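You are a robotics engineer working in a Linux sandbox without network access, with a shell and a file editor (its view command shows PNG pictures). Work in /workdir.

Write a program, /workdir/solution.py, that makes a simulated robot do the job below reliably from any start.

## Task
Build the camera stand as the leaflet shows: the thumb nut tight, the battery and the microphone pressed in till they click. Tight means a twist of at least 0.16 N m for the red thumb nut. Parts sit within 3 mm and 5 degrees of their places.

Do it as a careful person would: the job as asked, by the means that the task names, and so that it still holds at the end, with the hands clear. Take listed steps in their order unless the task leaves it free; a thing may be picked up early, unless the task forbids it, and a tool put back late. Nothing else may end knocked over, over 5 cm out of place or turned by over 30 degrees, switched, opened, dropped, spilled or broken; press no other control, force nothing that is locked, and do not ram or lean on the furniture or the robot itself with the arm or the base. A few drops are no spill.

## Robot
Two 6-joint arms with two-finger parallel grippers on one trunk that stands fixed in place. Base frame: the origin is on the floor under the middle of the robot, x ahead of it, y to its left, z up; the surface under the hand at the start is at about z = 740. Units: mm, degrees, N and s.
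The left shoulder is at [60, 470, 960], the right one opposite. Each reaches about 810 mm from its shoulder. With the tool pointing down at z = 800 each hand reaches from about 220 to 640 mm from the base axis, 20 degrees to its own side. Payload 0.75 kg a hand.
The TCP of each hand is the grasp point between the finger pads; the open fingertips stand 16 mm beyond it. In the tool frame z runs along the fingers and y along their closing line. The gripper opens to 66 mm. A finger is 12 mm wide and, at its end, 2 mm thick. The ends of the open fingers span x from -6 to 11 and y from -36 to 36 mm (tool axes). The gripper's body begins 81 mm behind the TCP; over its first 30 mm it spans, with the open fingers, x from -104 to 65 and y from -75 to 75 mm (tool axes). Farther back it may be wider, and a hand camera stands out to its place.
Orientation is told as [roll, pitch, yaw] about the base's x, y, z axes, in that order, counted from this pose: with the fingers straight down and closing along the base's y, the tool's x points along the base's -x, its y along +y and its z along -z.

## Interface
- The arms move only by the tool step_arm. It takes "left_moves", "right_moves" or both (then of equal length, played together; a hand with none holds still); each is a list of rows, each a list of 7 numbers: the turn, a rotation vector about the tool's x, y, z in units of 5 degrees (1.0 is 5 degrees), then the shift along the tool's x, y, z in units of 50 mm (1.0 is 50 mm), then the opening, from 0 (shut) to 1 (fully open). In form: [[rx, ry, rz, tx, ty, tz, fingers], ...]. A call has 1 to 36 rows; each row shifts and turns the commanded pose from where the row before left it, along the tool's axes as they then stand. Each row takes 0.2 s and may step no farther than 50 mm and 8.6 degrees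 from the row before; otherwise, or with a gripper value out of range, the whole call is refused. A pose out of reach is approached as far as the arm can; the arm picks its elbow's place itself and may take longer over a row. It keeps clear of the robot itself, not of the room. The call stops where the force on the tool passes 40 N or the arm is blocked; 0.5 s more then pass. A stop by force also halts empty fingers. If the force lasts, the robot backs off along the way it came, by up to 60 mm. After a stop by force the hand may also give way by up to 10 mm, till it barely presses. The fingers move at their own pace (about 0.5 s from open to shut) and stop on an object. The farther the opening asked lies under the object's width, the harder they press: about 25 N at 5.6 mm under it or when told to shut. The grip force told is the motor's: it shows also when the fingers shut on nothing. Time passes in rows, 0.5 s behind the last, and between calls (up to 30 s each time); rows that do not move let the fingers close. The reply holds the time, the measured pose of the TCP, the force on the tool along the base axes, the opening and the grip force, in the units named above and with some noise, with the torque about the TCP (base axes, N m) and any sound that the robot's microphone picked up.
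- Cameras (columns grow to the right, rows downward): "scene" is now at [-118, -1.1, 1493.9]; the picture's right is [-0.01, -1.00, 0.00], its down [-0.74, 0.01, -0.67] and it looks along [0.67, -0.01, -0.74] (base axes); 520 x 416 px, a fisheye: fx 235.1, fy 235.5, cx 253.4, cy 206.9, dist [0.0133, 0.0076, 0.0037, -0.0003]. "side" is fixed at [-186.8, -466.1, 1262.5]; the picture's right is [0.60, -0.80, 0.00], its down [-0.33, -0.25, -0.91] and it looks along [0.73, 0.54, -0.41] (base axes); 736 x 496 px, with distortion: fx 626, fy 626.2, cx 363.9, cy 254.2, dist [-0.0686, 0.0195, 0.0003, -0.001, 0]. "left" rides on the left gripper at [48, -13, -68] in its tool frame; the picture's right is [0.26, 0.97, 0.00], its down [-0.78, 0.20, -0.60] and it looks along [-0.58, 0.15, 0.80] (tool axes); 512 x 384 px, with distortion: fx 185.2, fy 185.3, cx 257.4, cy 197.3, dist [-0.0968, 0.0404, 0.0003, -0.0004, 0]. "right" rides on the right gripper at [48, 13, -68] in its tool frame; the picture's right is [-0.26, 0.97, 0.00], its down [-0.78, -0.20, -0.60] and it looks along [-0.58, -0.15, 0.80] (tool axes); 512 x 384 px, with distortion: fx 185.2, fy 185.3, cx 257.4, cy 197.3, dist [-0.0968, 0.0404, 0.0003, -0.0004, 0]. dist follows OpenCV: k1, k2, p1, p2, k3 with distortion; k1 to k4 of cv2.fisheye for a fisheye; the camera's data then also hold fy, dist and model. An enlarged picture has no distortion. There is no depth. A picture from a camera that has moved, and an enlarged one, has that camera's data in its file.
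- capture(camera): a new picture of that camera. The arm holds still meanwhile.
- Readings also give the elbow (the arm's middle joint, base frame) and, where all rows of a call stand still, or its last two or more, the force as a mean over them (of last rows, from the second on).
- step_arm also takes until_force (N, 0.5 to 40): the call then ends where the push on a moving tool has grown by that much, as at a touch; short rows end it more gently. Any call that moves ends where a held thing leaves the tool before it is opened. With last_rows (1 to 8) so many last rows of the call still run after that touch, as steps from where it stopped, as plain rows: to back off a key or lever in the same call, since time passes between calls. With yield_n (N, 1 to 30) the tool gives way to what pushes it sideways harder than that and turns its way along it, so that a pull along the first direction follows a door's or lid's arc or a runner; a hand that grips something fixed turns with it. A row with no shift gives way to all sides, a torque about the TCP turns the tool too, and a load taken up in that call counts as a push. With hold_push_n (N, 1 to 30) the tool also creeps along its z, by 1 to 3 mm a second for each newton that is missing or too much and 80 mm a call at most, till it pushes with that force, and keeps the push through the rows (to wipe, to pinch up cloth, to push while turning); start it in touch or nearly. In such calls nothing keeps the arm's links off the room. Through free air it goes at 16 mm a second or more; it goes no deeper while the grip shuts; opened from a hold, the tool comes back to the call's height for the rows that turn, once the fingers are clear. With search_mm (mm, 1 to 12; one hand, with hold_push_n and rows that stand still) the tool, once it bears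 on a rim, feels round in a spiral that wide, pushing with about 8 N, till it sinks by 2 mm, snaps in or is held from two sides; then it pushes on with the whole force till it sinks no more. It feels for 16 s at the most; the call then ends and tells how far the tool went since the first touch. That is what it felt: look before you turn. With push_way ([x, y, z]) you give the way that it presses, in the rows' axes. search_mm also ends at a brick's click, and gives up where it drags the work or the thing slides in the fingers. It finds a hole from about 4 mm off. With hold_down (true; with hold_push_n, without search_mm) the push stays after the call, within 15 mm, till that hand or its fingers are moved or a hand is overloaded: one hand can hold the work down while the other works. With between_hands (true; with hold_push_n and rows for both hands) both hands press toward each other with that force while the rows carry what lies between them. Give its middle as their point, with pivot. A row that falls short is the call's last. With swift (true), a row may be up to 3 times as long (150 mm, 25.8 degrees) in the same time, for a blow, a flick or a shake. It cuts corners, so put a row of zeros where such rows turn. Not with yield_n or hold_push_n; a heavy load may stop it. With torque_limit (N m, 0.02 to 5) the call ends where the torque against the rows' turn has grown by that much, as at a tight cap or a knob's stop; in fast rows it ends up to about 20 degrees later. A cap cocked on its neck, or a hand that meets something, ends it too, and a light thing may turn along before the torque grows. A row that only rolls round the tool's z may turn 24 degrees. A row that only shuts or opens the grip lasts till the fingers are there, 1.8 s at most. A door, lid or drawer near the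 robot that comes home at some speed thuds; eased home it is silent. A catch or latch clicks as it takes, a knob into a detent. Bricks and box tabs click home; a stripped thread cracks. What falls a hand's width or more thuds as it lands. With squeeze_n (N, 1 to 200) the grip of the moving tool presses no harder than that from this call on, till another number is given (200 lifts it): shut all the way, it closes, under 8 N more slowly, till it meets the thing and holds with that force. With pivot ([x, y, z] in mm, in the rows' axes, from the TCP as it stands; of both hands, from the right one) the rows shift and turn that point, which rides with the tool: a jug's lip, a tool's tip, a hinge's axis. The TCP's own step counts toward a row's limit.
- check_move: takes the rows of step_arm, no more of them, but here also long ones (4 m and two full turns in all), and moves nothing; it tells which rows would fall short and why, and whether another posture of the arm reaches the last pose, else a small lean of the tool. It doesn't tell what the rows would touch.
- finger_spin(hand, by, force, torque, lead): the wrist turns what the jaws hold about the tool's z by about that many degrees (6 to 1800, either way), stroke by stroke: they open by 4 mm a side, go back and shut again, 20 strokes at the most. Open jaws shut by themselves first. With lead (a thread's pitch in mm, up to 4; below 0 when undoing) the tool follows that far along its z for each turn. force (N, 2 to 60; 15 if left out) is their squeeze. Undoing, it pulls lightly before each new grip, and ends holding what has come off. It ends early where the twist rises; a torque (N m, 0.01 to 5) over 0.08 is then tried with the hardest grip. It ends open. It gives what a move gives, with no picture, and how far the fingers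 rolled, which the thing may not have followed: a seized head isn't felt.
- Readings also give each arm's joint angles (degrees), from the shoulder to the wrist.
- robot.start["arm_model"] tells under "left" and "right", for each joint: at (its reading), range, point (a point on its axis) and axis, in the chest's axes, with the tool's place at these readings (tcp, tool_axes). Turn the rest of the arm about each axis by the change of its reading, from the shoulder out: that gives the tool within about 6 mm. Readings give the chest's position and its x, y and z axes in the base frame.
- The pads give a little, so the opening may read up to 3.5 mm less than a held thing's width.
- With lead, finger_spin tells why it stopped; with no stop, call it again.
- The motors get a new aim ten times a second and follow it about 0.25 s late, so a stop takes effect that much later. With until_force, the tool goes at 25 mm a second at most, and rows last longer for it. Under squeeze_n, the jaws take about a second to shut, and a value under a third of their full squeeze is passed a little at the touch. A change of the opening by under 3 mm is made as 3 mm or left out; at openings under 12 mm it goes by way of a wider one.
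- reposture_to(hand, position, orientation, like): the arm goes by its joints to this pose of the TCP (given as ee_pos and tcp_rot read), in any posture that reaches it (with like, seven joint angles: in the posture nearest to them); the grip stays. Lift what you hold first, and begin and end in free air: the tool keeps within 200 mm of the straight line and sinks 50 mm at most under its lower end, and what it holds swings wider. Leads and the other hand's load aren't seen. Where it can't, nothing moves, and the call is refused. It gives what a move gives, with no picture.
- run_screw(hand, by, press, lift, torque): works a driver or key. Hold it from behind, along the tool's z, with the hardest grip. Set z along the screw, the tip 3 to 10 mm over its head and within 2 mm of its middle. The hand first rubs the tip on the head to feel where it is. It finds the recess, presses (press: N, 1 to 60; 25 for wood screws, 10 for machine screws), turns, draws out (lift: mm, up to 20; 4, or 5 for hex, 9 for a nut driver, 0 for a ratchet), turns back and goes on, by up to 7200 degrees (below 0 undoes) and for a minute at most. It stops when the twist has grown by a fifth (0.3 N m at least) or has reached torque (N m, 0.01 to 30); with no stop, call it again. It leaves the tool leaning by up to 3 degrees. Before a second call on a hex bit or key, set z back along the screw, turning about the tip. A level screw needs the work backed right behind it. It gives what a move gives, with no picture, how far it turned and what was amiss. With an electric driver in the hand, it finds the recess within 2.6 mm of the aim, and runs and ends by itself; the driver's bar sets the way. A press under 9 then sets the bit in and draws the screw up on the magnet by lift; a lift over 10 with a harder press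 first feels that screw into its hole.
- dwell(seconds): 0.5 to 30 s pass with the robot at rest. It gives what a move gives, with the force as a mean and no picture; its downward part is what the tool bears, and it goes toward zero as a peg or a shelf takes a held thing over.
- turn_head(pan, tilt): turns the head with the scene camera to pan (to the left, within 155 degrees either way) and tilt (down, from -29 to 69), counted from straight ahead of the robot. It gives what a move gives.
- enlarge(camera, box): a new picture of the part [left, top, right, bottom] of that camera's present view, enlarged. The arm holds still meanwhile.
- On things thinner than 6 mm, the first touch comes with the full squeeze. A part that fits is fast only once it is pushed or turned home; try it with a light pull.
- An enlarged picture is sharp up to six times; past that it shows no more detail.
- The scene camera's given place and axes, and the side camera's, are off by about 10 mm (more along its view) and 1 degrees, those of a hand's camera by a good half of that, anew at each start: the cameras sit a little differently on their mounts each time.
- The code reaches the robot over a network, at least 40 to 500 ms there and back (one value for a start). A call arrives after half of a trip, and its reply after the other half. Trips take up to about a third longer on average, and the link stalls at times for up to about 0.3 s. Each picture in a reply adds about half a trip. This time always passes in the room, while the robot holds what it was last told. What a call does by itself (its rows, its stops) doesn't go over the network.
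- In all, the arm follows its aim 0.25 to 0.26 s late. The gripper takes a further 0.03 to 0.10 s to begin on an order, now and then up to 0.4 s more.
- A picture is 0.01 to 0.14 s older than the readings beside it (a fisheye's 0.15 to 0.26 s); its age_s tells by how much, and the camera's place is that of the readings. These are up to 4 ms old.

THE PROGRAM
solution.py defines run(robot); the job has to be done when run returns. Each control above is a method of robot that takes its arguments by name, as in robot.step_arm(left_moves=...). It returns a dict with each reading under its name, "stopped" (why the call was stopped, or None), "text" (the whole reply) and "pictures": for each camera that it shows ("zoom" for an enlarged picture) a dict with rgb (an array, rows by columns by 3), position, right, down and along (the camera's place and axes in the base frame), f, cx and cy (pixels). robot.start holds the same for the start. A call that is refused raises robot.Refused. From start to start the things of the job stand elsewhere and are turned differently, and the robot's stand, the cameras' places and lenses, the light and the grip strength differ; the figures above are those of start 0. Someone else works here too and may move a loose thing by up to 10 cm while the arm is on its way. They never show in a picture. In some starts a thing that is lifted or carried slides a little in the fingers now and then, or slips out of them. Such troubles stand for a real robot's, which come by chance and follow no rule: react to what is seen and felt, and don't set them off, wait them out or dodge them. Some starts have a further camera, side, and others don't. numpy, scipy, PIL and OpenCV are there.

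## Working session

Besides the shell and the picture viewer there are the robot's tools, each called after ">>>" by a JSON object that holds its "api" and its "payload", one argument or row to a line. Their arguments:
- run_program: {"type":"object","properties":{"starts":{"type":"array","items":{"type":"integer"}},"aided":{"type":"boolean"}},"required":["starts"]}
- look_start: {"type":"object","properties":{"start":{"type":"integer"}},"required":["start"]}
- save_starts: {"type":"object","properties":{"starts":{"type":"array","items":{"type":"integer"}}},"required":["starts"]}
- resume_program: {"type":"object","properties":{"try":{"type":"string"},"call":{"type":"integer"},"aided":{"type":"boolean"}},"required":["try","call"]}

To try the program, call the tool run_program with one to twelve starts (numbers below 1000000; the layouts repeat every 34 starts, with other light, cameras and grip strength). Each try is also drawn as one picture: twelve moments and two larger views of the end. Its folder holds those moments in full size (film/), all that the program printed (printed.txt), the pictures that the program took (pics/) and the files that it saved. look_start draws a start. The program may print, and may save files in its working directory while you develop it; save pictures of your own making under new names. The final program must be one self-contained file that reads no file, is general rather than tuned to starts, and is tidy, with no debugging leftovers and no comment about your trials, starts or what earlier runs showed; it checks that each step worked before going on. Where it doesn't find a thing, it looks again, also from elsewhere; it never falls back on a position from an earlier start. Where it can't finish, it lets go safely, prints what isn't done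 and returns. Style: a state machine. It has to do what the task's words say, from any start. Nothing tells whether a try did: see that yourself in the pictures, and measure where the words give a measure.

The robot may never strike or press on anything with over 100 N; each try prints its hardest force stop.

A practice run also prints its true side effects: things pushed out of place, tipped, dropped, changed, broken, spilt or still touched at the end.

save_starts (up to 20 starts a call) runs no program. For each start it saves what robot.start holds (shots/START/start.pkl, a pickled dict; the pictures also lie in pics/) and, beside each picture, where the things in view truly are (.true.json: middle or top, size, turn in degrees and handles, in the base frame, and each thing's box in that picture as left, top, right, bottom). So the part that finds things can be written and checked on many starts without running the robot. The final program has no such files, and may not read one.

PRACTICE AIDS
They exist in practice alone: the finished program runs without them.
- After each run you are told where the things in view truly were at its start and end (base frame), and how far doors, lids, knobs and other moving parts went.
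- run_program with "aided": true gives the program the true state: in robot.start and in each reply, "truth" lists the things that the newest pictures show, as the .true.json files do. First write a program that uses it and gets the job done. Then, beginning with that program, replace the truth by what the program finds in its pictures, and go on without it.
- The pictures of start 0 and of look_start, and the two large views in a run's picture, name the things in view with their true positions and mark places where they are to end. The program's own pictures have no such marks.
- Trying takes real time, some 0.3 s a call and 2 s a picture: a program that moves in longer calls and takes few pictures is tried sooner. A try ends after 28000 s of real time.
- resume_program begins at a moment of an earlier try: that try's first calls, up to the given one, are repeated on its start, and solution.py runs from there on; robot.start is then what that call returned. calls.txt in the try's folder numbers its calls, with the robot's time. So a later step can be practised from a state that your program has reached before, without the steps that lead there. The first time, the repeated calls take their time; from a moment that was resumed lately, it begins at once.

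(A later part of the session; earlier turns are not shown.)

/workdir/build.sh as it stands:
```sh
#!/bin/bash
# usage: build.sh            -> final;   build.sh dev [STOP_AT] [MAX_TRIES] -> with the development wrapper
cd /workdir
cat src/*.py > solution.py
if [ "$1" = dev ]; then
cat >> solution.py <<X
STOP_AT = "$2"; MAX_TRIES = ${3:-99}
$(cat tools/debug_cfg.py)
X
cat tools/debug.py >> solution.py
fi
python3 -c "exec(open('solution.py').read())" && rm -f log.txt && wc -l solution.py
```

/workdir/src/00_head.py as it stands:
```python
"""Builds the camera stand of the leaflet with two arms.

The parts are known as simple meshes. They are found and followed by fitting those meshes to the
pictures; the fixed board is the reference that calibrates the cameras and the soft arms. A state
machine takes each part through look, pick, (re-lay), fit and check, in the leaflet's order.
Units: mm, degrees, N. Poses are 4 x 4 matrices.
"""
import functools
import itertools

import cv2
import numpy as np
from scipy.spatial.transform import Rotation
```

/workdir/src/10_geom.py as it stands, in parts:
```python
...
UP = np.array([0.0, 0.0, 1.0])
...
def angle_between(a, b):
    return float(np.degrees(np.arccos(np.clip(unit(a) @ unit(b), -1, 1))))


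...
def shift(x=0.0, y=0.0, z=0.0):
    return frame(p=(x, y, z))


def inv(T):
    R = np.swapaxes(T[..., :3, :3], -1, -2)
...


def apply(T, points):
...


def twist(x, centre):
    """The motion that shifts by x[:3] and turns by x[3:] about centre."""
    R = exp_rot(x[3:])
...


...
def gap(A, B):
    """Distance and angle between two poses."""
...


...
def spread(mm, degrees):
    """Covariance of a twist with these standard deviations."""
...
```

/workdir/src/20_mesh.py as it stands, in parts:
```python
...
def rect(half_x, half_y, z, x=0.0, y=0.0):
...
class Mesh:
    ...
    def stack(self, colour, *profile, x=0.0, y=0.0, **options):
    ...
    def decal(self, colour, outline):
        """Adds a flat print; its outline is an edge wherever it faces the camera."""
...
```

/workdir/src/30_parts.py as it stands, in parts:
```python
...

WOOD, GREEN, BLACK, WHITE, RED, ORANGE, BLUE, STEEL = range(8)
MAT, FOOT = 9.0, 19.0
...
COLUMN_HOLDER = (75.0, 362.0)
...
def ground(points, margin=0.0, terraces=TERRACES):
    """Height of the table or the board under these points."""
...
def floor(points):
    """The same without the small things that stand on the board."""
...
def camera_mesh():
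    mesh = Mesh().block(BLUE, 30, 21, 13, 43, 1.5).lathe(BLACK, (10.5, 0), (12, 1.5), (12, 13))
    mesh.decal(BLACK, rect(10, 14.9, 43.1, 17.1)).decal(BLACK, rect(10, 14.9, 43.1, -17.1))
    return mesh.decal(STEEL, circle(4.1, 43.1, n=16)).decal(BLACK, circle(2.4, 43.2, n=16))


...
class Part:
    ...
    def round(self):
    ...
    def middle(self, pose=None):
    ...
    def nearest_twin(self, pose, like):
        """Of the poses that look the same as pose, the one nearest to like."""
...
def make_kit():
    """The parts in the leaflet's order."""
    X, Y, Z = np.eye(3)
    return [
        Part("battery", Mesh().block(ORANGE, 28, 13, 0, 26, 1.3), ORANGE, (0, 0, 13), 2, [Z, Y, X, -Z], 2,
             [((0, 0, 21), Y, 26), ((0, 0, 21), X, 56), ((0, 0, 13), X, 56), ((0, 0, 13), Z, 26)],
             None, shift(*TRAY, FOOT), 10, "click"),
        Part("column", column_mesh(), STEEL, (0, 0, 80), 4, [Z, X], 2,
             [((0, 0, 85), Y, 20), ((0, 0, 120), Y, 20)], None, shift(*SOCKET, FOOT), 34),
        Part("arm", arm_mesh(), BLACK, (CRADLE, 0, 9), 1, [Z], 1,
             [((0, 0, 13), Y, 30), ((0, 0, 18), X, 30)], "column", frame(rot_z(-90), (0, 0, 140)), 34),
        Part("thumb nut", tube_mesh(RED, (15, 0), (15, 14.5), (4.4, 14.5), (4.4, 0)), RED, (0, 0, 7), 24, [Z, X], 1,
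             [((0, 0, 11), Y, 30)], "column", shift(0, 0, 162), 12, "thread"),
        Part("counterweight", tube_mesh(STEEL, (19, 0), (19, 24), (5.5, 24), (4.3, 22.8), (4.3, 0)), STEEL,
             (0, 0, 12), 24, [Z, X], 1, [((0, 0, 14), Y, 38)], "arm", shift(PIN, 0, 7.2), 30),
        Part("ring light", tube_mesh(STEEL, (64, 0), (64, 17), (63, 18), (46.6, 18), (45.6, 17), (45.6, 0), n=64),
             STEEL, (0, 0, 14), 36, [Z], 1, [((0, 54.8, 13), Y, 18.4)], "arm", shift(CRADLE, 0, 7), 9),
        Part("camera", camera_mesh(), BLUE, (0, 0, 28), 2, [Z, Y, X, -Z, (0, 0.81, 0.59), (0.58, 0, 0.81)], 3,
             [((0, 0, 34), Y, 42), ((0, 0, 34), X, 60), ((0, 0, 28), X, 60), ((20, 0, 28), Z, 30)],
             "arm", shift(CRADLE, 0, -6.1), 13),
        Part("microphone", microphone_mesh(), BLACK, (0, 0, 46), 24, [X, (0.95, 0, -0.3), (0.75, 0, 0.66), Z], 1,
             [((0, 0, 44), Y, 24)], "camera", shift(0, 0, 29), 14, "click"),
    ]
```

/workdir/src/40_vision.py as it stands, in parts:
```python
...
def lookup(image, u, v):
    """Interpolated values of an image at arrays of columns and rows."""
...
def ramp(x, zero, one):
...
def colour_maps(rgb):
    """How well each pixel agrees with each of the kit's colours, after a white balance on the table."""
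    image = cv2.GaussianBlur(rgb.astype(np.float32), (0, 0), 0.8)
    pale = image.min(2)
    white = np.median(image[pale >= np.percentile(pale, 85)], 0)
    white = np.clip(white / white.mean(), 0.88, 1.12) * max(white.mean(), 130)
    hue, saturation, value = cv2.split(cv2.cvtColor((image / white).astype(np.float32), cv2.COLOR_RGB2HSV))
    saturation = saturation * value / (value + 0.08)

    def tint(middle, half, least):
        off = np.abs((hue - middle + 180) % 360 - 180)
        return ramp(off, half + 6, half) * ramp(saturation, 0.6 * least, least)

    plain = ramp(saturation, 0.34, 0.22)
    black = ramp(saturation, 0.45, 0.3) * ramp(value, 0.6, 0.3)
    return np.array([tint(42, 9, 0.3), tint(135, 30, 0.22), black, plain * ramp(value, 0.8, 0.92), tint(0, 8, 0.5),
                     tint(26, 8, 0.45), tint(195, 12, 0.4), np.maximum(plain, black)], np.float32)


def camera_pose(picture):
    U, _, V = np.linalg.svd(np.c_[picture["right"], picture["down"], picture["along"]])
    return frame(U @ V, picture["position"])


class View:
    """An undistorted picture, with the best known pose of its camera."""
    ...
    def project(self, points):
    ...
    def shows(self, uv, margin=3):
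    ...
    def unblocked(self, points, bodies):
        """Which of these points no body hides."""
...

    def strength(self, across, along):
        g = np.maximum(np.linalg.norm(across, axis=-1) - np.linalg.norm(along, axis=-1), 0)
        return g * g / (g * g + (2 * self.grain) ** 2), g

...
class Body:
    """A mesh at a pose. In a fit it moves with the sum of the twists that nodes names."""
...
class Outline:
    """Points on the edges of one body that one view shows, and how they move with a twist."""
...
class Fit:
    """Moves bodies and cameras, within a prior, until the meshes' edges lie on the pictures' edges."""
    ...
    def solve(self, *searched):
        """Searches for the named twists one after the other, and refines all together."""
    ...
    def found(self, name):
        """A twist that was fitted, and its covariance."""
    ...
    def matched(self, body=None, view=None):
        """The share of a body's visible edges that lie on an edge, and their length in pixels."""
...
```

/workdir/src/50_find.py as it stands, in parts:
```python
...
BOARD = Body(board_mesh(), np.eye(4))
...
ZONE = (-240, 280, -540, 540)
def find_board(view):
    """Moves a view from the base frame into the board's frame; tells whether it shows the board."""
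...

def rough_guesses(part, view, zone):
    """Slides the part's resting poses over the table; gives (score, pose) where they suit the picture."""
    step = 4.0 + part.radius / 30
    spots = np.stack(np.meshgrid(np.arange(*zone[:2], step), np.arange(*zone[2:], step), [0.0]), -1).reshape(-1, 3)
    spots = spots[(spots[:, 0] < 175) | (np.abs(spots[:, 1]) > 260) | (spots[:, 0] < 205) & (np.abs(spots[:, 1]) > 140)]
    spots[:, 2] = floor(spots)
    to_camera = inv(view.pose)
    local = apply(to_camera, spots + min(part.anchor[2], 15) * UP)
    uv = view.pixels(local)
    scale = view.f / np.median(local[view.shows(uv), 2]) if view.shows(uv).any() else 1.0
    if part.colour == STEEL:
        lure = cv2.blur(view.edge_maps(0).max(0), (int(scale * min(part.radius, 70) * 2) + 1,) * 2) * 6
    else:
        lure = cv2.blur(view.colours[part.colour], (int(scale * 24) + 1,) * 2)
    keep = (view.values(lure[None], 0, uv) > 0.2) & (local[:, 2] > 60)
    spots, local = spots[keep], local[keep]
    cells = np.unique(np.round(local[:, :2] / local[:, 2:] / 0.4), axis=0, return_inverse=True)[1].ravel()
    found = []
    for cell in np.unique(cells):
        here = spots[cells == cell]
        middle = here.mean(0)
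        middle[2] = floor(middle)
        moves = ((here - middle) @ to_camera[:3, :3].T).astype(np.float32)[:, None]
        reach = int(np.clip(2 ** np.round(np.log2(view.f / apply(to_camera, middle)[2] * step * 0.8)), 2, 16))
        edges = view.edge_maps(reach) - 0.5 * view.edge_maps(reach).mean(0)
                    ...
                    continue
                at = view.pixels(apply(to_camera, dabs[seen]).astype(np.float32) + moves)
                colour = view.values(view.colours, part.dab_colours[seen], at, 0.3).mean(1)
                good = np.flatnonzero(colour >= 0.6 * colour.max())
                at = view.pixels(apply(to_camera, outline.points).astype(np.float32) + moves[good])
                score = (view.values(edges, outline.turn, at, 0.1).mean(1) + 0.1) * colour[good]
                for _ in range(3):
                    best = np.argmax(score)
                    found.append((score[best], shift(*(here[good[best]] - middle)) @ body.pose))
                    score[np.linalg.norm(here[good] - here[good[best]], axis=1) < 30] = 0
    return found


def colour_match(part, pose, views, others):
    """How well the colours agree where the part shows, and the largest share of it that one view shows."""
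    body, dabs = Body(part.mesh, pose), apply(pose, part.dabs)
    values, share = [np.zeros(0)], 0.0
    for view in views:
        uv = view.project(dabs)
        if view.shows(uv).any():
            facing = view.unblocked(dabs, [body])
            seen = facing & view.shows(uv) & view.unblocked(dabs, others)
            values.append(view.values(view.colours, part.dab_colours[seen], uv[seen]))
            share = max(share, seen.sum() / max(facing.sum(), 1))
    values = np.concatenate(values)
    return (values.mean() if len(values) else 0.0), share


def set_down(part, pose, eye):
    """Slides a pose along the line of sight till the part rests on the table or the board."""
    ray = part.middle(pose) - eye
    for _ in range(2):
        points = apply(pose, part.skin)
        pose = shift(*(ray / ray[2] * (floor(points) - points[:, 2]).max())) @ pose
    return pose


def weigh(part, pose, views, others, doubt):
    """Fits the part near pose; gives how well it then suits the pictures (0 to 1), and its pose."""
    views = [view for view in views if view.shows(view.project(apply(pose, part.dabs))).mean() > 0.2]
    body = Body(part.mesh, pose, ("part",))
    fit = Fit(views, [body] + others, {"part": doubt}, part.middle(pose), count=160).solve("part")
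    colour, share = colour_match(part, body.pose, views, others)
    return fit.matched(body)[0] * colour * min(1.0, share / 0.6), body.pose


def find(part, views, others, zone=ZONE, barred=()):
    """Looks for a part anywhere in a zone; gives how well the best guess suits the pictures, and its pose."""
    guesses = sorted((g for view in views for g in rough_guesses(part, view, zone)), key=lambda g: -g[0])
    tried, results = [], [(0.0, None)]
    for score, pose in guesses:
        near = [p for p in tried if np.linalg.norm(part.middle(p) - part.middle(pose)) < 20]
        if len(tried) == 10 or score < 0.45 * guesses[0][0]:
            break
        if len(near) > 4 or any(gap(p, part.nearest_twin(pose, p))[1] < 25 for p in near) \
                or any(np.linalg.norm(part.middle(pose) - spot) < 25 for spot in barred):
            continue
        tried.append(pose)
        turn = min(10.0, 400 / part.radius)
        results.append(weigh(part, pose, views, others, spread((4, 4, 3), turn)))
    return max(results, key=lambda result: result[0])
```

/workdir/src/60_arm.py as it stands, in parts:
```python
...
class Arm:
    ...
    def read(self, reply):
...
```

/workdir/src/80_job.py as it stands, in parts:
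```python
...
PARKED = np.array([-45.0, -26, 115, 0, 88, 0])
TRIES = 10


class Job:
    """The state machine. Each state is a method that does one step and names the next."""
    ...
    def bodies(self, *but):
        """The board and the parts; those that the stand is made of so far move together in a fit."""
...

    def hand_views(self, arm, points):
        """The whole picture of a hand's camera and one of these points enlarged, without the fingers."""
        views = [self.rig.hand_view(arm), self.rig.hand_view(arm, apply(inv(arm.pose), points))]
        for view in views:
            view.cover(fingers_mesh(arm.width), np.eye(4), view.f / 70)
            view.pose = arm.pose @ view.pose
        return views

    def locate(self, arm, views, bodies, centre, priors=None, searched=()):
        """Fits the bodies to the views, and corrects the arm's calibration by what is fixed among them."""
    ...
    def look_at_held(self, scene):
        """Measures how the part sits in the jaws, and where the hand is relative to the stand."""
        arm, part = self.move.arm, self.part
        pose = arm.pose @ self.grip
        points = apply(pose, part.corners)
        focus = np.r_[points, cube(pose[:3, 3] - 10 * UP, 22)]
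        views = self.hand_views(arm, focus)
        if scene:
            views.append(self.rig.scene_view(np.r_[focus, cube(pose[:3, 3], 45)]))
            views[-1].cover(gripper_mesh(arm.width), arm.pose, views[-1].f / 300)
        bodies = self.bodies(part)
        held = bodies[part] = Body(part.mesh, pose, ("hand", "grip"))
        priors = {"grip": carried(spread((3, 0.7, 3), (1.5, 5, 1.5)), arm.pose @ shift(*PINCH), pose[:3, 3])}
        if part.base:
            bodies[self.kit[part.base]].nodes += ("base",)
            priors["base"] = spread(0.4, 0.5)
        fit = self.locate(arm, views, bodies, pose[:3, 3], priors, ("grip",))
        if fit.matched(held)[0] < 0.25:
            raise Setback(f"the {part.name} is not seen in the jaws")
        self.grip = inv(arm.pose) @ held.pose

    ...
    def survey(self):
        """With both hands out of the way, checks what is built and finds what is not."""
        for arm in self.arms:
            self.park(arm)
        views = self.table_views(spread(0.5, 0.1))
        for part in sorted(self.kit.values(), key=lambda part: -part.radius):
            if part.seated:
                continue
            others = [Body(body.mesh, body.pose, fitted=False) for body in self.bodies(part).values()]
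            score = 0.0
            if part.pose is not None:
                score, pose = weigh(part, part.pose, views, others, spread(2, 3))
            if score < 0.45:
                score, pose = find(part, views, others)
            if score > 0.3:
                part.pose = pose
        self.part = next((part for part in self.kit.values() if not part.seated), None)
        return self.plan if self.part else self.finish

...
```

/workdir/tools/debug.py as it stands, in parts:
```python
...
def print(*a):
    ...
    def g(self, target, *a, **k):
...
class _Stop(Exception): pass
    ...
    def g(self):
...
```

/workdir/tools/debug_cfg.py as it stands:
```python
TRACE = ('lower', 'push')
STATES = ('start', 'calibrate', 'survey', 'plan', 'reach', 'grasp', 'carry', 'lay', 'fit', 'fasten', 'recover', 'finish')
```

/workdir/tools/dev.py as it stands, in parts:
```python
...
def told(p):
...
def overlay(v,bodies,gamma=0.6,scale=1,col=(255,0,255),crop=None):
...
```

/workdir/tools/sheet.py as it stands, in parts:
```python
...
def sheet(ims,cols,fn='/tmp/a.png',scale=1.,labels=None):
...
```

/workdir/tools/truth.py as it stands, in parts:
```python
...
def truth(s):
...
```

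View /tmp/a.png

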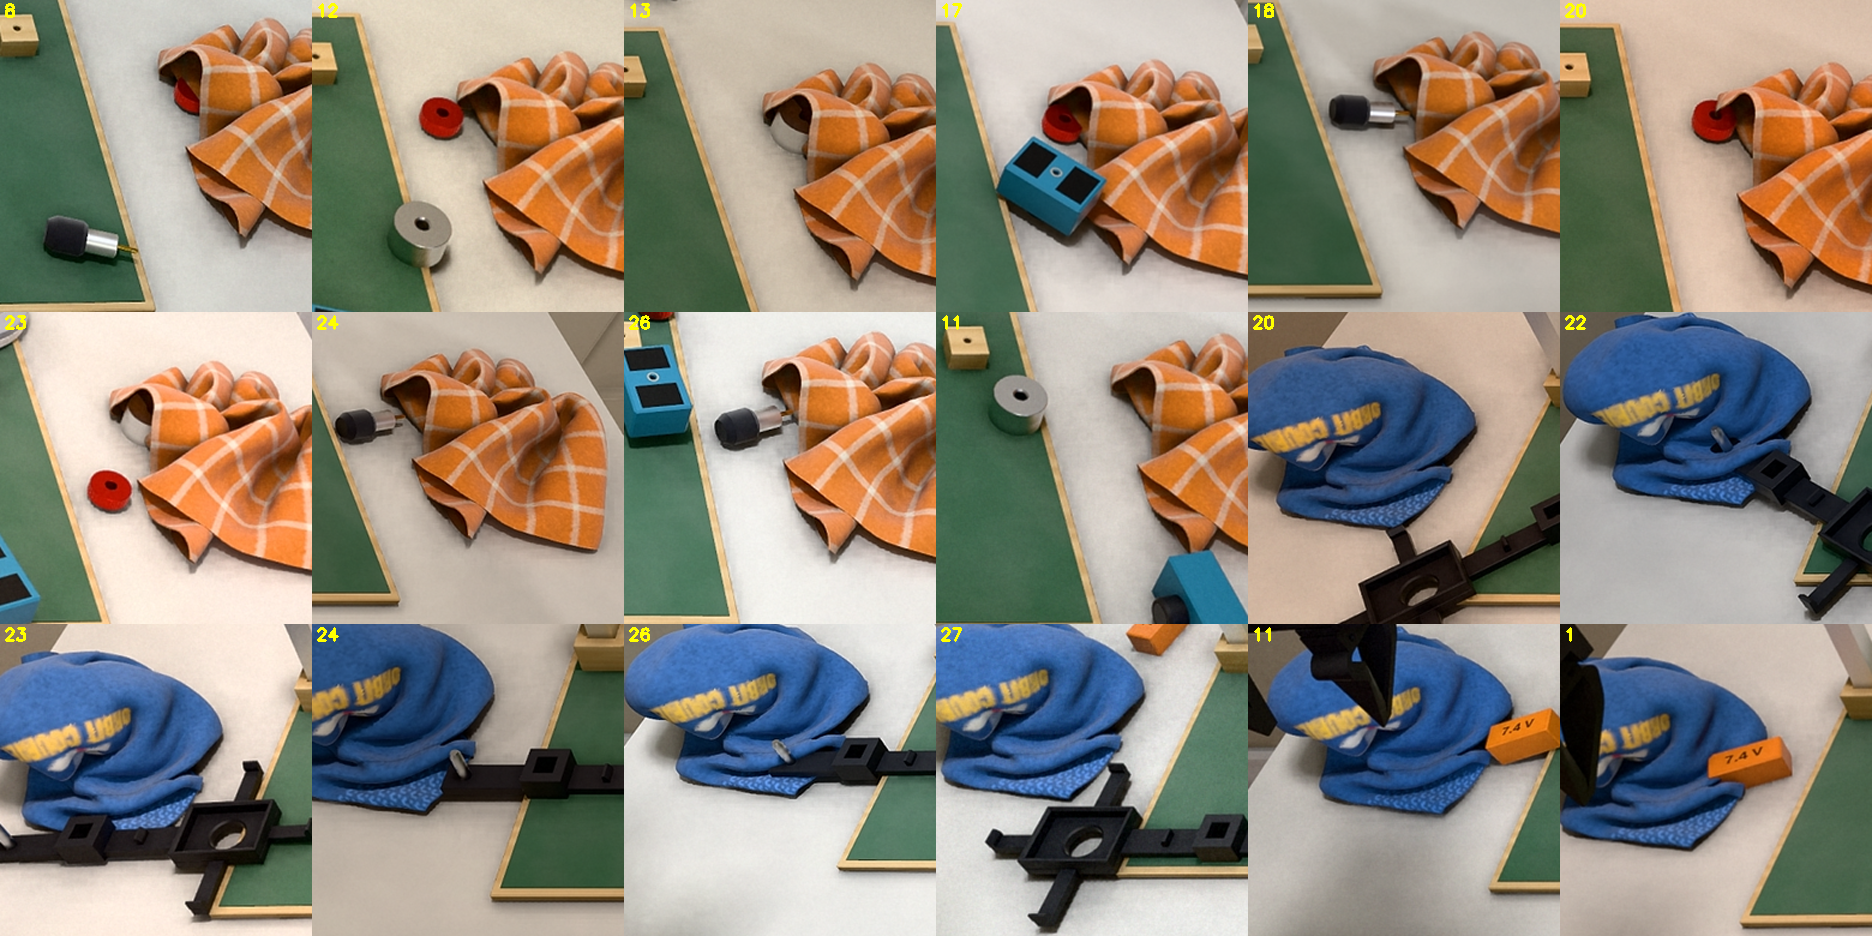

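```bash
cd /workdir; python3 - <<'E'
p='/workdir/src/40_vision.py'; s=open(p).read()
s=s.replace('''    def strength(self, across, along):''','''    def without(self, bodies):
        """A copy that is blind to the edges which these bodies account for."""
        known = np.zeros_like(self.hidden)
        for body in bodies:
            outline = Outline(self, body, bodies, np.zeros(3), 5000)
            run = 2 * outline.normal[:, ::-1] * [1, -1]
            strokes = np.round(np.stack([outline.uv - run, outline.uv + run], 1)).astype(np.int32)
            cv2.polylines(known, list(strokes), False, 1, 3)
        view = copy.copy(self)
        view.colours, view.maps = self.colours, {}
        view.dx, view.dy = (np.where(known[..., None], 0, d).astype(np.float32) for d in (self.dx, self.dy))
        return view

    def strength(self, across, along):''')
s=s.replace("np.maximum(plain, black)], np.float32)","np.maximum(plain * ramp(value, 0.15, 0.45), 0.5 * black)], np.float32)")
open(p,'w').write(s)
p='/workdir/src/00_head.py'; s=open(p).read()
s=s.replace('import functools','import copy\nimport functools'); open(p,'w').write(s)
p='/workdir/src/50_find.py'; s=open(p).read()
a=s.index('def set_down(')
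s=s[:a]+'''def set_down(part, pose, eye):
    """Slides a pose along the line of sight till the part rests on the table or the board."""
    ray = part.middle(pose) - eye
    for _ in range(2):
        points = apply(pose, part.skin)
        pose = shift(*(ray / ray[2] * np.quantile(floor(points) - points[:, 2], 0.995))) @ pose
    return pose


def likelihood(part, pose):
    """Less than 1 for a pose that the part would hardly keep, or that reaches into the board's fittings."""
    points = apply(pose, part.skin)
    inside = np.mean(points[:, 2] < ground(points) - 2)
    up = pose[2, :3]
    lean = min(angle_between(part.nearest_up(up, steady), steady) for steady in part.ups[:part.steady])
    return ramp(inside, 0.5, 0.2) * (1 - 0.15 * ramp(lean, 12, 40))


def label_up(part, pose, views, others):
    """Turns the battery's pose about its long axis so that its z points out of the printed side."""
    patch = np.array(list(itertools.product(np.linspace(-17, 17, 40), np.linspace(-6, 6, 14), [26.2])))
    poses = [pose @ twist(np.array([0, 0, 0, 90.0 * k, 0, 0]), part.anchor) for k in range(4)]
    ink = np.full(4, 0.1)
    for k, turned in enumerate(poses):
        points, contrasts = apply(turned, patch), []
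        for view in views:
            uv = view.project(points)
            seen = view.shows(uv) & view.unblocked(points, others)
            if seen.mean() > 0.6 and angle_between(turned[:3, 2], view.pose[:3, 3] - points[0]) < 70:
                red = lookup(np.ascontiguousarray(view.rgb[..., 0]), *uv[seen].T).astype(float)
                contrasts.append(1 - np.percentile(red, 8) / np.percentile(red, 70))
        ink[k] = np.mean(contrasts) if contrasts else 0.15 + 0.02 * turned[2, 2] + 0.01 * (k == 0)
    return poses[np.argmax(ink)]


def weigh(part, pose, views, others, doubt):
    """Fits the part near pose; gives how well it then suits the pictures (0 to 1), and its pose."""
    views = [view for view in views if view.shows(view.project(apply(pose, part.dabs))).mean() > 0.2]
    body = Body(part.mesh, pose, ("part",))
    fit = Fit(views, [body] + others, {"part": doubt}, part.middle(pose), count=160).solve("part")
    colour, share = colour_match(part, body.pose, views, others)
    return fit.matched(body)[0] * colour * min(1.0, share / 0.6), body.pose


def find(part, views, others, zone=ZONE, barred=()):
    """Looks for a part anywhere in a zone; gives how well the best guess suits the pictures, and its pose."""
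    views = [view.without(others) for view in views]
    guesses = sorted((g for view in views for g in rough_guesses(part, view, zone)), key=lambda g: -g[0])
    tried, results = [], [(0.0, None)]
    for score, pose in guesses:
        near = [p for p in tried if np.linalg.norm(part.middle(p) - part.middle(pose)) < 20]
        if len(tried) == 12 or score < 0.45 * guesses[0][0]:
            break
        if len(near) > 5 or any(gap(p, part.nearest_twin(pose, p))[1] < 25 for p in near) \\
                or any(np.linalg.norm(part.middle(pose) - spot) < 25 for spot in barred):
            continue
        tried.append(pose)
        score, pose = weigh(part, pose, views, others, spread((4, 4, 3), min(10.0, 400 / part.radius)))
        if views[0].nodes == ("scene",):
            pose = set_down(part, pose, views[0].pose[:3, 3])
        results.append((score * likelihood(part, pose), pose))
    score, pose = max(results, key=lambda result: result[0])
    if pose is not None and part.name == "battery":
        pose = label_up(part, pose, views, others)
    return score, pose


'''
s=s.replace('''    up = pose[2, :3]
    lean = min(angle_between(part.nearest_up(up, steady), steady) for steady in part.ups[:part.steady])
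''','''    lean = np.abs(angle_between(pose[2, :3], UP) - np.degrees(np.arccos(part.ups[:part.steady, 2]))).min()
''')
open(p,'w').write(s)
E
cat > exp/tfind.py <<'E'
exec(open('/workdir/tools/dev.py').read())
NAME={'battery':'orange battery','column':'square column','arm':'black arm','thumb nut':'red thumb nut','counterweight':'steel counterweight','ring light':'ring light','camera':'blue camera','microphone':'microphone'}
def load(s):
    L=pickle.load(open(glob.glob(f'runs/01[02]_start{s}/log.pkl')[0],'rb'))
    w=View(L[0]['pic'],told(L[0]['pic'])); ok=find_board(w); fix=w.pose@inv(told(L[0]['pic']))
    V=[View(l['pic'],fix@told(l['pic']),('scene',)) for l in L[1:]]
    f=Fit(V,[BOARD],{'scene':spread(4,.4)},np.zeros(3),count=600).solve('scene')
    return V,f,ok
if __name__=='__main__':
  ims=[]
  for s in map(int,sys.argv[1:]):
    t0=time.time(); V,f,ok=load(s); TR=truth(s); B=np.array(TR['project board']['centre'])*[1,1,0]+[0,0,740]
    out=f'{s:2d} {f.matched()[0]:.2f} |'; kit={p.name:p for p in make_kit()}; others=[BOARD]
    for n in ('column','ring light','arm','camera','battery','thumb nut','microphone','counterweight'):
        p=kit[n]
        if p.name=='column': q,T=weigh(p,shift(*COLUMN_HOLDER,MAT),V,others,spread(1,1.5))
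        else: q,T=find(p,V,others)
        t=TR[NAME[p.name]]
        if T is None: out+=f' {p.name[:3]} NONE |'; continue
        c=apply(T,(p.corners.min(0)+p.corners.max(0))/2); e=np.linalg.norm(c+B-t['centre']); tilt=angle_between(T[:3,2],UP)
        out+=f' {p.name[:3]} {q:.2f} e{e:.0f}{"!!" if e>10 else ""}'+(f' t{tilt:.0f}/{t["tilt"]}' if abs(tilt-t['tilt'])>5 else '')
        if q>.3: others.append(Body(p.mesh,T,fitted=False))
    print(out,f'{time.time()-t0:.0f}s',flush=True)
    ims+=[overlay(v,others,gamma=.8) for v in V]
  sheet(ims[:12],6,scale=.6)
E
export OMP_NUM_THREADS=1; python3 exp/tfind.py 0 1 2 3 4 5 6 7 8 9 10 11 > /tmp/f1 & python3 exp/tfind.py 12 13 14 16 17 18 20 22 23 24 26 27 > /tmp/f2; wait; cat /tmp/f1 /tmp/f2
```

```text
 0 0.84 | col 0.72 e0 rin 0.82 e1 arm 0.72 e1 cam 0.48 e1 bat 0.74 e1 thu 0.74 e1 mic 0.62 e1 cou 0.60 e1 32s
 1 0.84 | col 0.73 e0 rin 0.80 e1 arm 0.77 e1 cam 0.45 e1 bat 0.66 e2 t93/0 thu 0.76 e1 mic 0.68 e0 cou 0.84 e0 26s
 2 0.84 | col 0.69 e0 rin 0.76 e1 arm 0.71 e2 cam 0.49 e1 bat 0.75 e1 thu 0.64 e1 mic 0.47 e1 cou 0.44 e674!! t80/19 30s
 3 0.87 | col 0.73 e0 rin 0.84 e1 arm 0.75 e2 cam 0.44 e1 bat 0.83 e2 thu 0.60 e1 mic 0.73 e1 cou 0.81 e1 21s
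 4 0.86 | col 0.73 e0 rin 0.87 e1 arm 0.76 e3 cam 0.49 e1 bat 0.91 e1 thu 0.76 e1 mic 0.54 e1 cou 0.85 e2 29s
 5 0.85 | col 0.74 e0 rin 0.76 e1 arm 0.76 e2 cam 0.44 e1 bat 0.66 e1 thu 0.83 e2 t6/0 mic 0.41 e4 cou 0.75 e1 29s
 6 0.84 | col 0.72 e1 rin 0.81 e1 arm 0.80 e1 cam 0.59 e1 bat 0.80 e1 thu 0.77 e1 mic 0.66 e2 cou 0.81 e1 24s
 7 0.81 | col 0.68 e1 rin 0.81 e1 arm 0.73 e1 cam 0.47 e1 bat 0.89 e1 thu 0.73 e3 t8/0 mic 0.34 e834!! t113/90 cou 0.67 e1 24s
 8 0.87 | col 0.73 e0 rin 0.89 e1 arm 0.75 e2 cam 0.62 e1 bat 0.75 e1 thu 0.24 e14!! t99/0 mic 0.60 e1 cou 0.62 e1 20s
 9 0.83 | col 0.70 e1 rin 0.88 e1 arm 0.73 e1 cam 0.63 e1 bat 0.52 e6 t2/23 thu 0.69 e1 mic 0.63 e1 cou 0.71 e1 18s
10 0.85 | col 0.70 e0 rin 0.92 e1 arm 0.75 e3 cam 0.69 e1 bat 0.71 e17!! t100/0 thu 0.55 e1 mic 0.67 e1 cou 0.67 e695!! t84/0 20s
11 0.86 | col 0.54 e0 rin 0.92 e1 arm 0.64 e2 cam 0.66 e1 bat 0.78 e1 thu 0.70 e2 mic 0.63 e2 cou 0.55 e0 20s
12 0.86 | col 0.72 e0 rin 0.84 e1 arm 0.75 e2 cam 0.42 e2 t6/0 bat 0.82 e1 thu 0.74 e1 mic 0.65 e3 t95/90 cou 0.58 e321!! t95/0 27s
13 0.85 | col 0.68 e1 rin 0.91 e1 arm 0.59 e1 cam 0.53 e1 bat 0.74 e2 thu 0.60 e1 mic 0.66 e3 t96/90 cou 0.53 e744!! t114/0 28s
14 0.82 | col 0.72 e0 rin 0.81 e1 arm 0.78 e1 cam 0.43 e1 bat 0.67 e1 thu 0.63 e0 mic 0.73 e1 cou 0.56 e1 32s
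16 0.80 | col 0.74 e0 rin 0.79 e1 arm 0.76 e1 cam 0.55 e1 bat 0.65 e2 thu 0.53 e2 t5/0 mic 0.65 e1 cou 0.52 e0 33s
17 0.84 | col 0.64 e0 rin 0.81 e1 arm 0.76 e1 cam 0.53 e1 bat 0.69 e1 thu 0.59 e1 mic 0.58 e1 cou 0.78 e1 28s
18 0.85 | col 0.69 e1 rin 0.87 e1 arm 0.70 e2 cam 0.56 e1 bat 0.82 e1 thu 0.74 e3 t8/0 mic 0.62 e4 t82/90 cou 0.85 e2 27s
20 0.85 | col 0.69 e0 rin 0.81 e0 arm 0.64 e2 cam 0.52 e1 bat 0.58 e952!! thu 0.67 e1 mic 0.60 e1 cou 0.55 e246!! t92/0 21s
22 0.84 | col 0.76 e0 rin 0.88 e1 arm 0.57 e1 cam 0.55 e1 bat 0.78 e1 thu 0.70 e2 t5/0 mic 0.67 e1 cou 0.81 e0 20s
23 0.84 | col 0.72 e0 rin 0.78 e1 arm 0.59 e1 cam 0.61 e1 bat 0.75 e1 thu 0.77 e2 mic 0.52 e7 cou 0.61 e295!! t95/0 20s
24 0.84 | col 0.69 e0 rin 0.82 e1 arm 0.73 e1 cam 0.41 e13!! bat 0.73 e1 t12/17 thu 0.70 e1 mic 0.70 e1 cou 0.66 e1 20s
26 0.89 | col 0.79 e1 rin 0.89 e1 arm 0.72 e1 cam 0.59 e1 bat 0.51 e895!! t89/0 thu 0.53 e1 mic 0.70 e1 cou 0.82 e1 18s
27 0.83 | col 0.71 e0 rin 0.88 e1 arm 0.69 e3 cam 0.45 e2 bat 0.86 e1 thu 0.59 e1 mic 0.61 e2 cou 0.70 e1 20s
```

```bash
cd /workdir; cat > exp/tcase.py <<'E'
exec(open('/workdir/exp/tfind.py').read().split("if __name__")[0])
import sys
def crop(V,c,bodies,h=55):
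    v=max(V,key=lambda v:-np.abs(v.project(c)-260).max()); u=v.project(c); im=overlay(v,bodies,gamma=.8,scale=2)
    im=np.pad(im,((200,200),(200,200),(0,0))); x,y=(u*2+200).astype(int); return im[y-2*h:y+2*h,x-2*h:x+2*h]
ims=[];lab=[]
for a in sys.argv[1:]:
    s,n=a.split(':'); s=int(s); V,f,ok=load(s); kit={p.name[:3]:p for p in make_kit()}; p=kit[n]; others=[BOARD,Body(kit['col'].mesh,shift(*COLUMN_HOLDER,MAT),fitted=False)]
    for k in ('rin','arm','cam','bat','thu','mic'):
        if k==n: break
        q,T=find(kit[k],V,others); others.append(Body(kit[k].mesh,T,fitted=False))
    TR=truth(s); B=np.array(TR['project board']['centre'])*[1,1,0]+[0,0,740]; c=TR[NAME[p.name]]['centre']-B
    q,T=find(p,V,others); ims.append(crop(V,p.middle(T),[Body(p.mesh,T)])); lab.append(f'{a} {q:.2f}')
    q,T=find(p,V,others,zone=(c[0]-25,c[0]+25,c[1]-25,c[1]+25)); ims.append(crop(V,c,[Body(p.mesh,T)] if T is not None else [])); lab.append(f'true {q:.2f}')
pickle.dump((ims,lab),open(f'/tmp/c{os.getpid()}.pkl','wb'))
E
cat > /tmp/join.py <<'E'
exec(open('/workdir/tools/dev.py').read())
I=[];L=[]
for f in sorted(glob.glob('/tmp/c*.pkl')):
    a,b=pickle.load(open(f,'rb')); I+=a; L+=b; os.remove(f)
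sheet(I,8,labels=L)
E
export OMP_NUM_THREADS=1; python3 exp/tcase.py 2:cou 10:cou 12:cou 20:cou 13:cou 7:mic & python3 exp/tcase.py 23:cou 10:bat 20:bat 26:bat 1:bat 24:cam; wait; python3 /tmp/join.py
```

```text
(no output)
```

View /tmp/a.png

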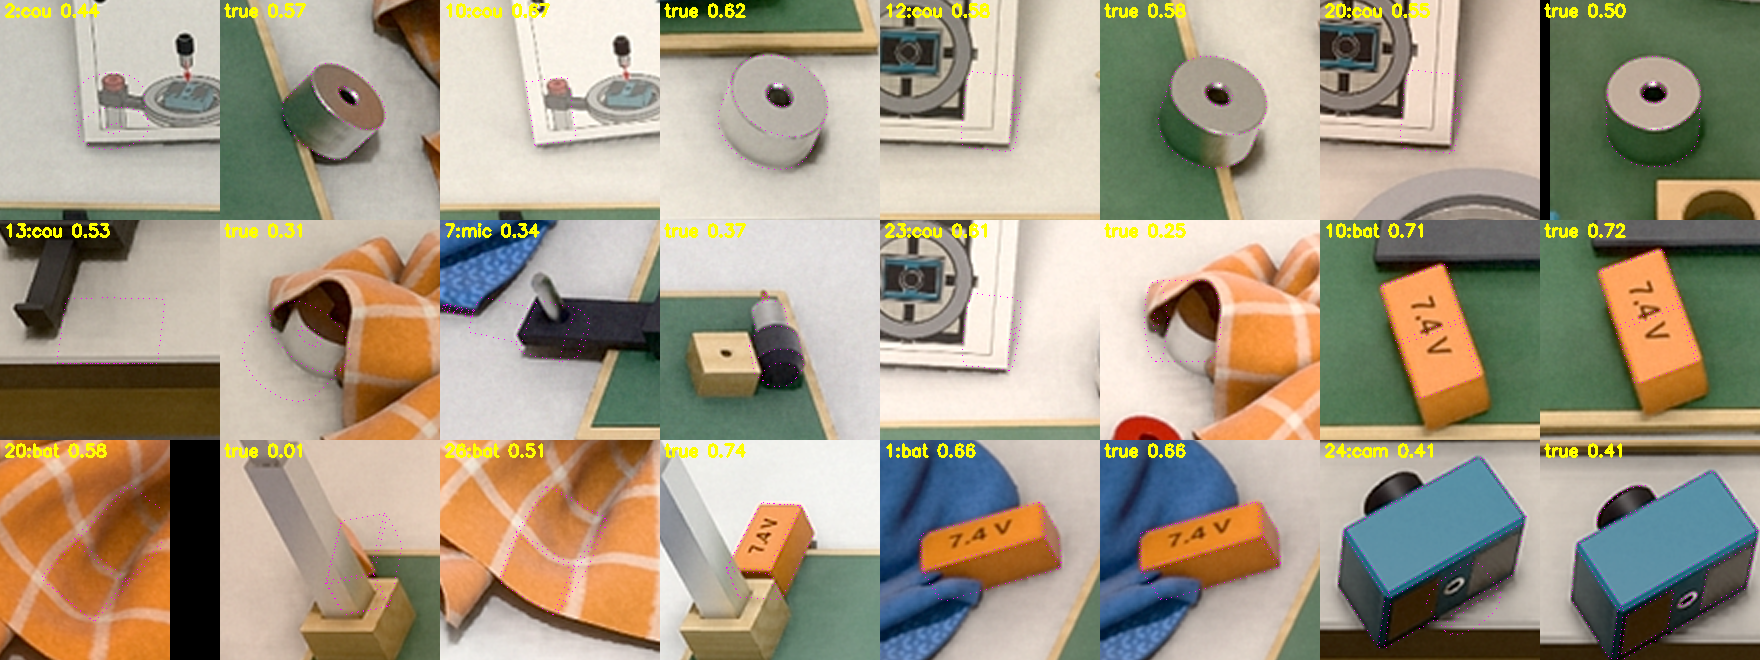

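```bash
cd /workdir; python3 - <<'E'
p='/workdir/src/40_vision.py'; s=open(p).read()
a=s.index('    plain = ramp(saturation'); b=s.index('def camera_pose')
s=s[:a]+'''    plain = ramp(saturation, 0.34, 0.22)
    black = ramp(saturation, 0.45, 0.3) * ramp(value, 0.6, 0.3)
    green, blue = tint(135, 30, 0.22), tint(195, 10, 0.4)
    steel = np.maximum(plain * ramp(value, 0.15, 0.45), 0.5 * np.maximum(black, green))
    return np.array([tint(42, 9, 0.3), green, black, plain * ramp(value, 0.8, 0.92), tint(0, 8, 0.5), tint(26, 8, 0.45),
                     blue, steel, (1 - blue) * (1 - green) * ramp(value, 0.95, 0.7), tint(228, 16, 0.4)], np.float32)


'''+s[b:]
a=s.index('    def without(self, bodies):'); b=s.index('    def strength(')
s=s[:a]+'''    def looking_for(self, part, bodies):
        """A copy that is blind to the edges of these bodies, and to cloth that may lie over the part."""
        known = np.zeros_like(self.hidden)
        for body in bodies:
            outline = Outline(self, body, bodies, np.zeros(3), 5000)
            run = 2 * outline.normal[:, ::-1] * [1, -1]
            strokes = np.round(np.stack([outline.uv - run, outline.uv + run], 1)).astype(np.int32)
            cv2.polylines(known, list(strokes), False, 1, 2)
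        view = copy.copy(self)
        view.colours, view.maps = self.colours, {}
        view.dx, view.dy = (np.where(known[..., None], 0, d).astype(np.float32) for d in (self.dx, self.dy))
        cloth = self.colours[[colour for colour in (ORANGE, NAVY) if colour != part.colour]].max(0) > 0.6
        cloth = cv2.morphologyEx(cloth.astype(np.uint8), cv2.MORPH_CLOSE, np.ones((7, 7), np.uint8))
        count, labels, stats, _ = cv2.connectedComponentsWithStats(cv2.morphologyEx(cloth, cv2.MORPH_OPEN, np.ones((7, 7))))
        view.hidden = self.hidden | ((stats[:, cv2.CC_STAT_AREA] > 4000) & (np.arange(count) > 0))[labels]
        return view

'''+s[b:]
open(p,'w').write(s)

p='/workdir/src/30_parts.py'; s=open(p).read()
s=s.replace("WOOD, GREEN, BLACK, WHITE, RED, ORANGE, BLUE, STEEL = range(8)","WOOD, GREEN, BLACK, WHITE, RED, ORANGE, BLUE, STEEL, GLASS, NAVY = range(10)")
s=s.replace("mesh.decal(BLACK, rect(10, 14.9, 43.1, 17.1)).decal(BLACK, rect(10, 14.9, 43.1, -17.1))","mesh.decal(GLASS, rect(10, 14.9, 43.1, 17.1)).decal(GLASS, rect(10, 14.9, 43.1, -17.1))")
s=s.replace("((0, 0, 28), X, 60), ((20, 0, 28), Z, 30)]","((0, 0, 28), X, 60)]")
open(p,'w').write(s)

p='/workdir/src/50_find.py'; s=open(p).read()
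s=s.replace('''        lure = cv2.blur(view.colours[part.colour], (int(scale * 24) + 1,) * 2)
''','''        lure = cv2.blur(view.colours[part.colour], (int(scale * 24) + 1,) * 2)
    if part.colour == ORANGE:
        lure *= ramp(cv2.blur(view.colours[ORANGE], (int(scale * 110) + 1,) * 2), 0.6, 0.35)
''')
a=s.index('def colour_match('); b=s.index('def set_down(')
s=s[:a]+'''def colour_match(part, pose, views, others):
    """How well the colours agree where the part shows, and the largest share of it that one view shows."""
    body, dabs = Body(part.mesh, pose), apply(pose, part.dabs)
    values, colours, halo, share = [np.zeros(0)], [np.zeros(0, int)], [0.0], 0.0
    for view in views:
        uv = view.project(dabs)
        facing = view.unblocked(dabs, [body])
        seen = facing & view.shows(uv) & view.unblocked(dabs, others)
        values.append(view.values(view.colours, part.dab_colours[seen], uv[seen]))
        colours.append(part.dab_colours[seen])
        share = max(share, seen.sum() / max(facing.sum(), 1))
        if part.colour in (RED, ORANGE, BLUE):
            rim = cv2.convexHull(uv.astype(np.float32))[:, 0]
            halo.append(view.values(view.colours, part.colour, rim + 0.4 * (rim - rim.mean(0))).mean())
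    values, colours = np.concatenate(values), np.concatenate(colours)
    if not len(values):
        return 0.0, 0.0
    return np.average(values, weights=np.bincount(colours)[colours] ** -0.5) * (1 - max(halo)), share


'''+s[b:]
s=s.replace("(1 - 0.15 * ramp(lean, 12, 40))","(1 - 0.15 * ramp(lean, 12, 40) - 0.3 * ramp(lean, 60, 75) * part.round)")
a=s.index('def label_up('); b=s.index('def weigh(')
s=s[:a]+'''def label_up(part, pose, views, others):
    """Turns the battery's pose about its long axis so that its z points out of the printed side."""
    patch = np.array(list(itertools.product(np.linspace(-17, 17, 40), np.linspace(-5, 5, 12), [26.2])))
    poses = [pose @ twist(np.array([0, 0, 0, 90.0 * k, 0, 0]), part.anchor) for k in range(4)]
    ink = np.zeros(4)
    for k, turned in enumerate(poses):
        points, contrasts = apply(turned, patch), []
        for view in views:
            uv = view.project(points)
            red, green, blue = lookup(view.rgb, *uv.T).astype(float).T
            seen = view.shows(uv) & view.unblocked(points, others) & (red > green) & (red > blue)
            if seen.mean() > 0.6 and angle_between(turned[:3, 2], view.pose[:3, 3] - points[0]) < 65:
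                contrasts.append(1 - np.percentile(red[seen], 8) / np.percentile(red[seen], 70))
        ink[k] = (np.mean(contrasts) if contrasts else 0.14) + 0.03 * turned[2, 2]
    return poses[np.argmax(ink)]


'''+s[b:]
s=s.replace("    views = [view.without(others) for view in views]\n","")
s=s.replace("min(1.0, share / 0.6), body.pose","min(1.0, share / 0.5), body.pose")
open(p,'w').write(s)
for p in ('exp/tfind.py','exp/tcase.py'):
    s=open(p).read()
    s=s.replace("find(p,V,others","find(p,[v.looking_for(p,others) for v in V],others").replace("find(kit[k],V,others)","find(kit[k],[v.looking_for(kit[k],others) for v in V],others)")
    open(p,'w').write(s)
E
export OMP_NUM_THREADS=1; python3 exp/tfind.py 0 1 2 3 4 5 6 7 8 9 10 11 > /tmp/f1 & python3 exp/tfind.py 12 13 14 16 17 18 20 22 23 24 26 27 > /tmp/f2; wait; cat /tmp/f1 /tmp/f2 | sed 's/ e[0-3] / /g; s/| col [0-9.]* //'
```

```text
 0 0.84 rin 0.82 arm 0.73 cam 0.58 bat 0.79 thu 0.76 mic 0.65 cou 0.67 22s
 1 0.84 rin 0.81 arm 0.77 cam 0.50 bat 0.82 thu 0.78 mic 0.68 cou 0.84 21s
 2 0.84 rin 0.80 arm 0.72 cam 0.51 bat 0.77 thu 0.64 mic 0.53 cou 0.29 e674!! t80/19 25s
 3 0.87 rin 0.85 arm 0.76 cam 0.45 bat 0.83 thu 0.60 mic 0.73 cou 0.82 20s
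 4 0.86 rin 0.86 arm 0.76 cam 0.59 bat 0.93 thu 0.77 mic 0.58 cou 0.85 25s
 5 0.85 rin 0.80 arm 0.76 cam 0.50 bat 0.67 thu 0.83 t6/0 mic 0.43 e4 cou 0.37 e311!! t86/18 20s
 6 0.84 rin 0.81 arm 0.80 cam 0.61 bat 0.81 thu 0.82 mic 0.60 cou 0.81 20s
 7 0.81 rin 0.81 arm 0.70 cam 0.61 bat 0.89 thu 0.77 t8/0 mic 0.48 cou 0.74 26s
 8 0.87 rin 0.91 arm 0.76 cam 0.67 bat 0.80 thu 0.67 mic 0.62 cou 0.71 t13/21 22s
 9 0.83 rin 0.88 arm 0.73 cam 0.67 bat 0.66 thu 0.69 mic 0.64 cou 0.72 23s
10 0.85 rin 0.94 arm 0.76 cam 0.69 bat 0.74 thu 0.55 mic 0.64 cou 0.67 24s
11 0.86 rin 0.91 arm 0.63 cam 0.65 bat 0.79 thu 0.70 mic 0.62 e4 t100/90 cou 0.67 26s
12 0.86 rin 0.85 arm 0.76 cam 0.50 bat 0.82 thu 0.74 mic 0.64 t95/90 cou 0.69 23s
13 0.85 rin 0.89 arm 0.63 cam 0.59 bat 0.82 thu 0.62 mic 0.65 cou 0.34 e744!! t114/0 20s
14 0.82 rin 0.84 arm 0.78 cam 0.51 bat 0.70 thu 0.74 mic 0.68 cou 0.67 24s
16 0.80 rin 0.81 arm 0.77 cam 0.63 bat 0.73 thu 0.60 mic 0.65 cou 0.65 21s
17 0.84 rin 0.82 arm 0.77 cam 0.52 bat 0.73 thu 0.80 mic 0.66 cou 0.85 20s
18 0.85 rin 0.88 arm 0.65 cam 0.62 bat 0.82 thu 0.77 t5/0 mic 0.55 e4 t82/90 cou 0.85 25s
20 0.85 rin 0.84 arm 0.62 cam 0.56 bat 0.28 e882!! t97/19 thu 0.71 mic 0.65 cou 0.64 23s
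22 0.84 rin 0.88 arm 0.69 cam 0.60 bat 0.77 thu 0.79 mic 0.75 cou 0.81 21s
23 0.84 rin 0.82 arm 0.62 cam 0.64 bat 0.75 thu 0.78 mic 0.47 e7 cou 0.39 e295!! t95/0 23s
24 0.84 rin 0.84 arm 0.69 cam 0.52 bat 0.77 thu 0.70 mic 0.69 cou 0.78 26s
26 0.89 rin 0.90 arm 0.80 cam 0.65 bat 0.76 thu 0.68 mic 0.50 t80/90 cou 0.84 23s
27 0.83 rin 0.88 arm 0.64 cam 0.60 bat 0.86 thu 0.65 mic 0.63 cou 0.81 22s
```

```bash
cd /workdir; python3 - <<'E'
p='/workdir/src/50_find.py'; s=open(p).read()
a=s.index('def likelihood('); b=s.index('def label_up(')
lik=s[a:b]; s=s[:a]+s[b:]
s=s.replace('def rough_guesses(',lik+'def rough_guesses(')
s=s.replace('''                    found.append((score[best], shift(*(here[good[best]] - middle)) @ body.pose))
''','''                    pose = shift(*(here[good[best]] - middle)) @ body.pose
                    found.append((score[best] * likelihood(part, pose), pose))
''')
open(p,'w').write(s)
p='/workdir/src/80_job.py'; s=open(p).read()
a=s.index('        for part in sorted(self.kit.values(), key=lambda part: -part.radius):'); b=s.index('        self.part = next(')
s=s[:a]+'''        for part in (self.kit[name] for name in EASIEST_FIRST):
            if part.seated:
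                continue
            others = self.scenery(part)
            seen = [view.looking_for(part, others) for view in views]
            if part.pose is not None:
                if weigh(part, part.pose, seen, others, spread(2, 3))[0] > CERTAIN - 0.05 \\
                        or colour_match(part, part.pose, seen, others)[1] < 0.5:
                    continue
            score, pose = find(part, seen, others)
            part.pose = pose if score > CERTAIN else None
'''+s[b:]
s=s.replace('''    def hand_views(self, arm, points):''','''    def scenery(self, *but):
        return [Body(body.mesh, body.pose, fitted=False) for body in self.bodies(*but).values()]

    def hand_views(self, arm, points):''')
s=s.replace('''            bodies = self.bodies(part)
            self.locate(arm, views, bodies, part.middle())
            others = [Body(body.mesh, body.pose, fitted=False) for body in bodies.values()]
            score, pose = weigh(part, part.pose, views, others, doubt)
''','''            self.locate(arm, views, self.bodies(part), part.middle())
            others = self.scenery(part)
            score, pose = weigh(part, part.pose, [view.looking_for(part, others) for view in views], others, doubt)
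''')
s=s.replace('TRIES = 10\n','''TRIES = 10
CERTAIN = 0.42
EASIEST_FIRST = "column", "ring light", "arm", "camera", "battery", "thumb nut", "microphone", "counterweight"
''')
open(p,'w').write(s)
E
./build.sh dev "thumb nut" 2; export OMP_NUM_THREADS=1; python3 exp/tfind.py 2 13 > /tmp/f1 & python3 exp/tfind.py 5 23 > /tmp/f2; wait; cat /tmp/f1 /tmp/f2 | sed 's/ e[0-3] / /g; s/| col [0-9.]* //'
```

```text
1848 solution.py
 2 0.84 rin 0.80 arm 0.72 cam 0.51 bat 0.77 thu 0.64 mic 0.53 cou 0.60 e631!! t10/19 31s
13 0.85 rin 0.89 arm 0.63 cam 0.59 bat 0.82 thu 0.62 mic 0.65 cou 0.43 e695!! t36/0 25s
 5 0.85 rin 0.80 arm 0.76 cam 0.50 bat 0.67 thu 0.83 t6/0 mic 0.43 e4 cou 0.76 28s
23 0.84 rin 0.82 arm 0.62 cam 0.64 bat 0.75 thu 0.78 mic 0.47 e7 cou 0.46 e323!! t14/0 26s
```

>>> {"api": "run_program", "payload": {
  "starts": [0]
}}

```text
start 0: the program ran to its end; ended at 495 s after 287 calls; force stops 0; side effects: none; picture: runs/014_start0/film.png
truly, at the start (base frame, mm): square column middle [598.0, 372.0, 836.0], turned -90.0 degrees; black arm middle [521.0, 245.0, 767.0], turned 0.0 degrees; steel counterweight middle [411.0, -259.0, 761.0], turned -30.0 degrees; ring light middle [562.0, -237.0, 758.0], turned -85.0 degrees; blue camera middle [339.0, 10.0, 761.0], turned 144.0 degrees; orange battery middle [427.0, 361.0, 762.0], turned -17.0 degrees; red thumb nut middle [703.0, -186.0, 747.0], turned 23.0 degrees; microphone middle [612.0, -89.0, 761.0], turned 179.0 degrees; steel foot middle [518.0, 13.0, 771.0], turned -90.0 degrees; project board middle [523.0, 10.0, 759.0], turned -90.0 degrees
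truly, at the end (base frame, mm): square column middle [518.0, 56.0, 846.0], turned -90.0 degrees; black arm middle [513.0, 21.0, 888.0], turned -102.0 degrees; steel counterweight middle [411.0, -259.0, 761.0], turned -30.0 degrees; ring light middle [562.0, -237.0, 758.0], turned -85.0 degrees; blue camera middle [339.0, 10.0, 761.0], turned 144.0 degrees; orange battery middle [518.0, 117.0, 772.0], turned 90.0 degrees; red thumb nut middle [703.0, -186.0, 747.0], turned 23.0 degrees; microphone middle [612.0, -93.0, 761.0], turned -91.0 degrees
seated ['batt', 'colu', 'arm'] tries [1, 1, 1, 0, 0, 0, 0, 0] real 430
```

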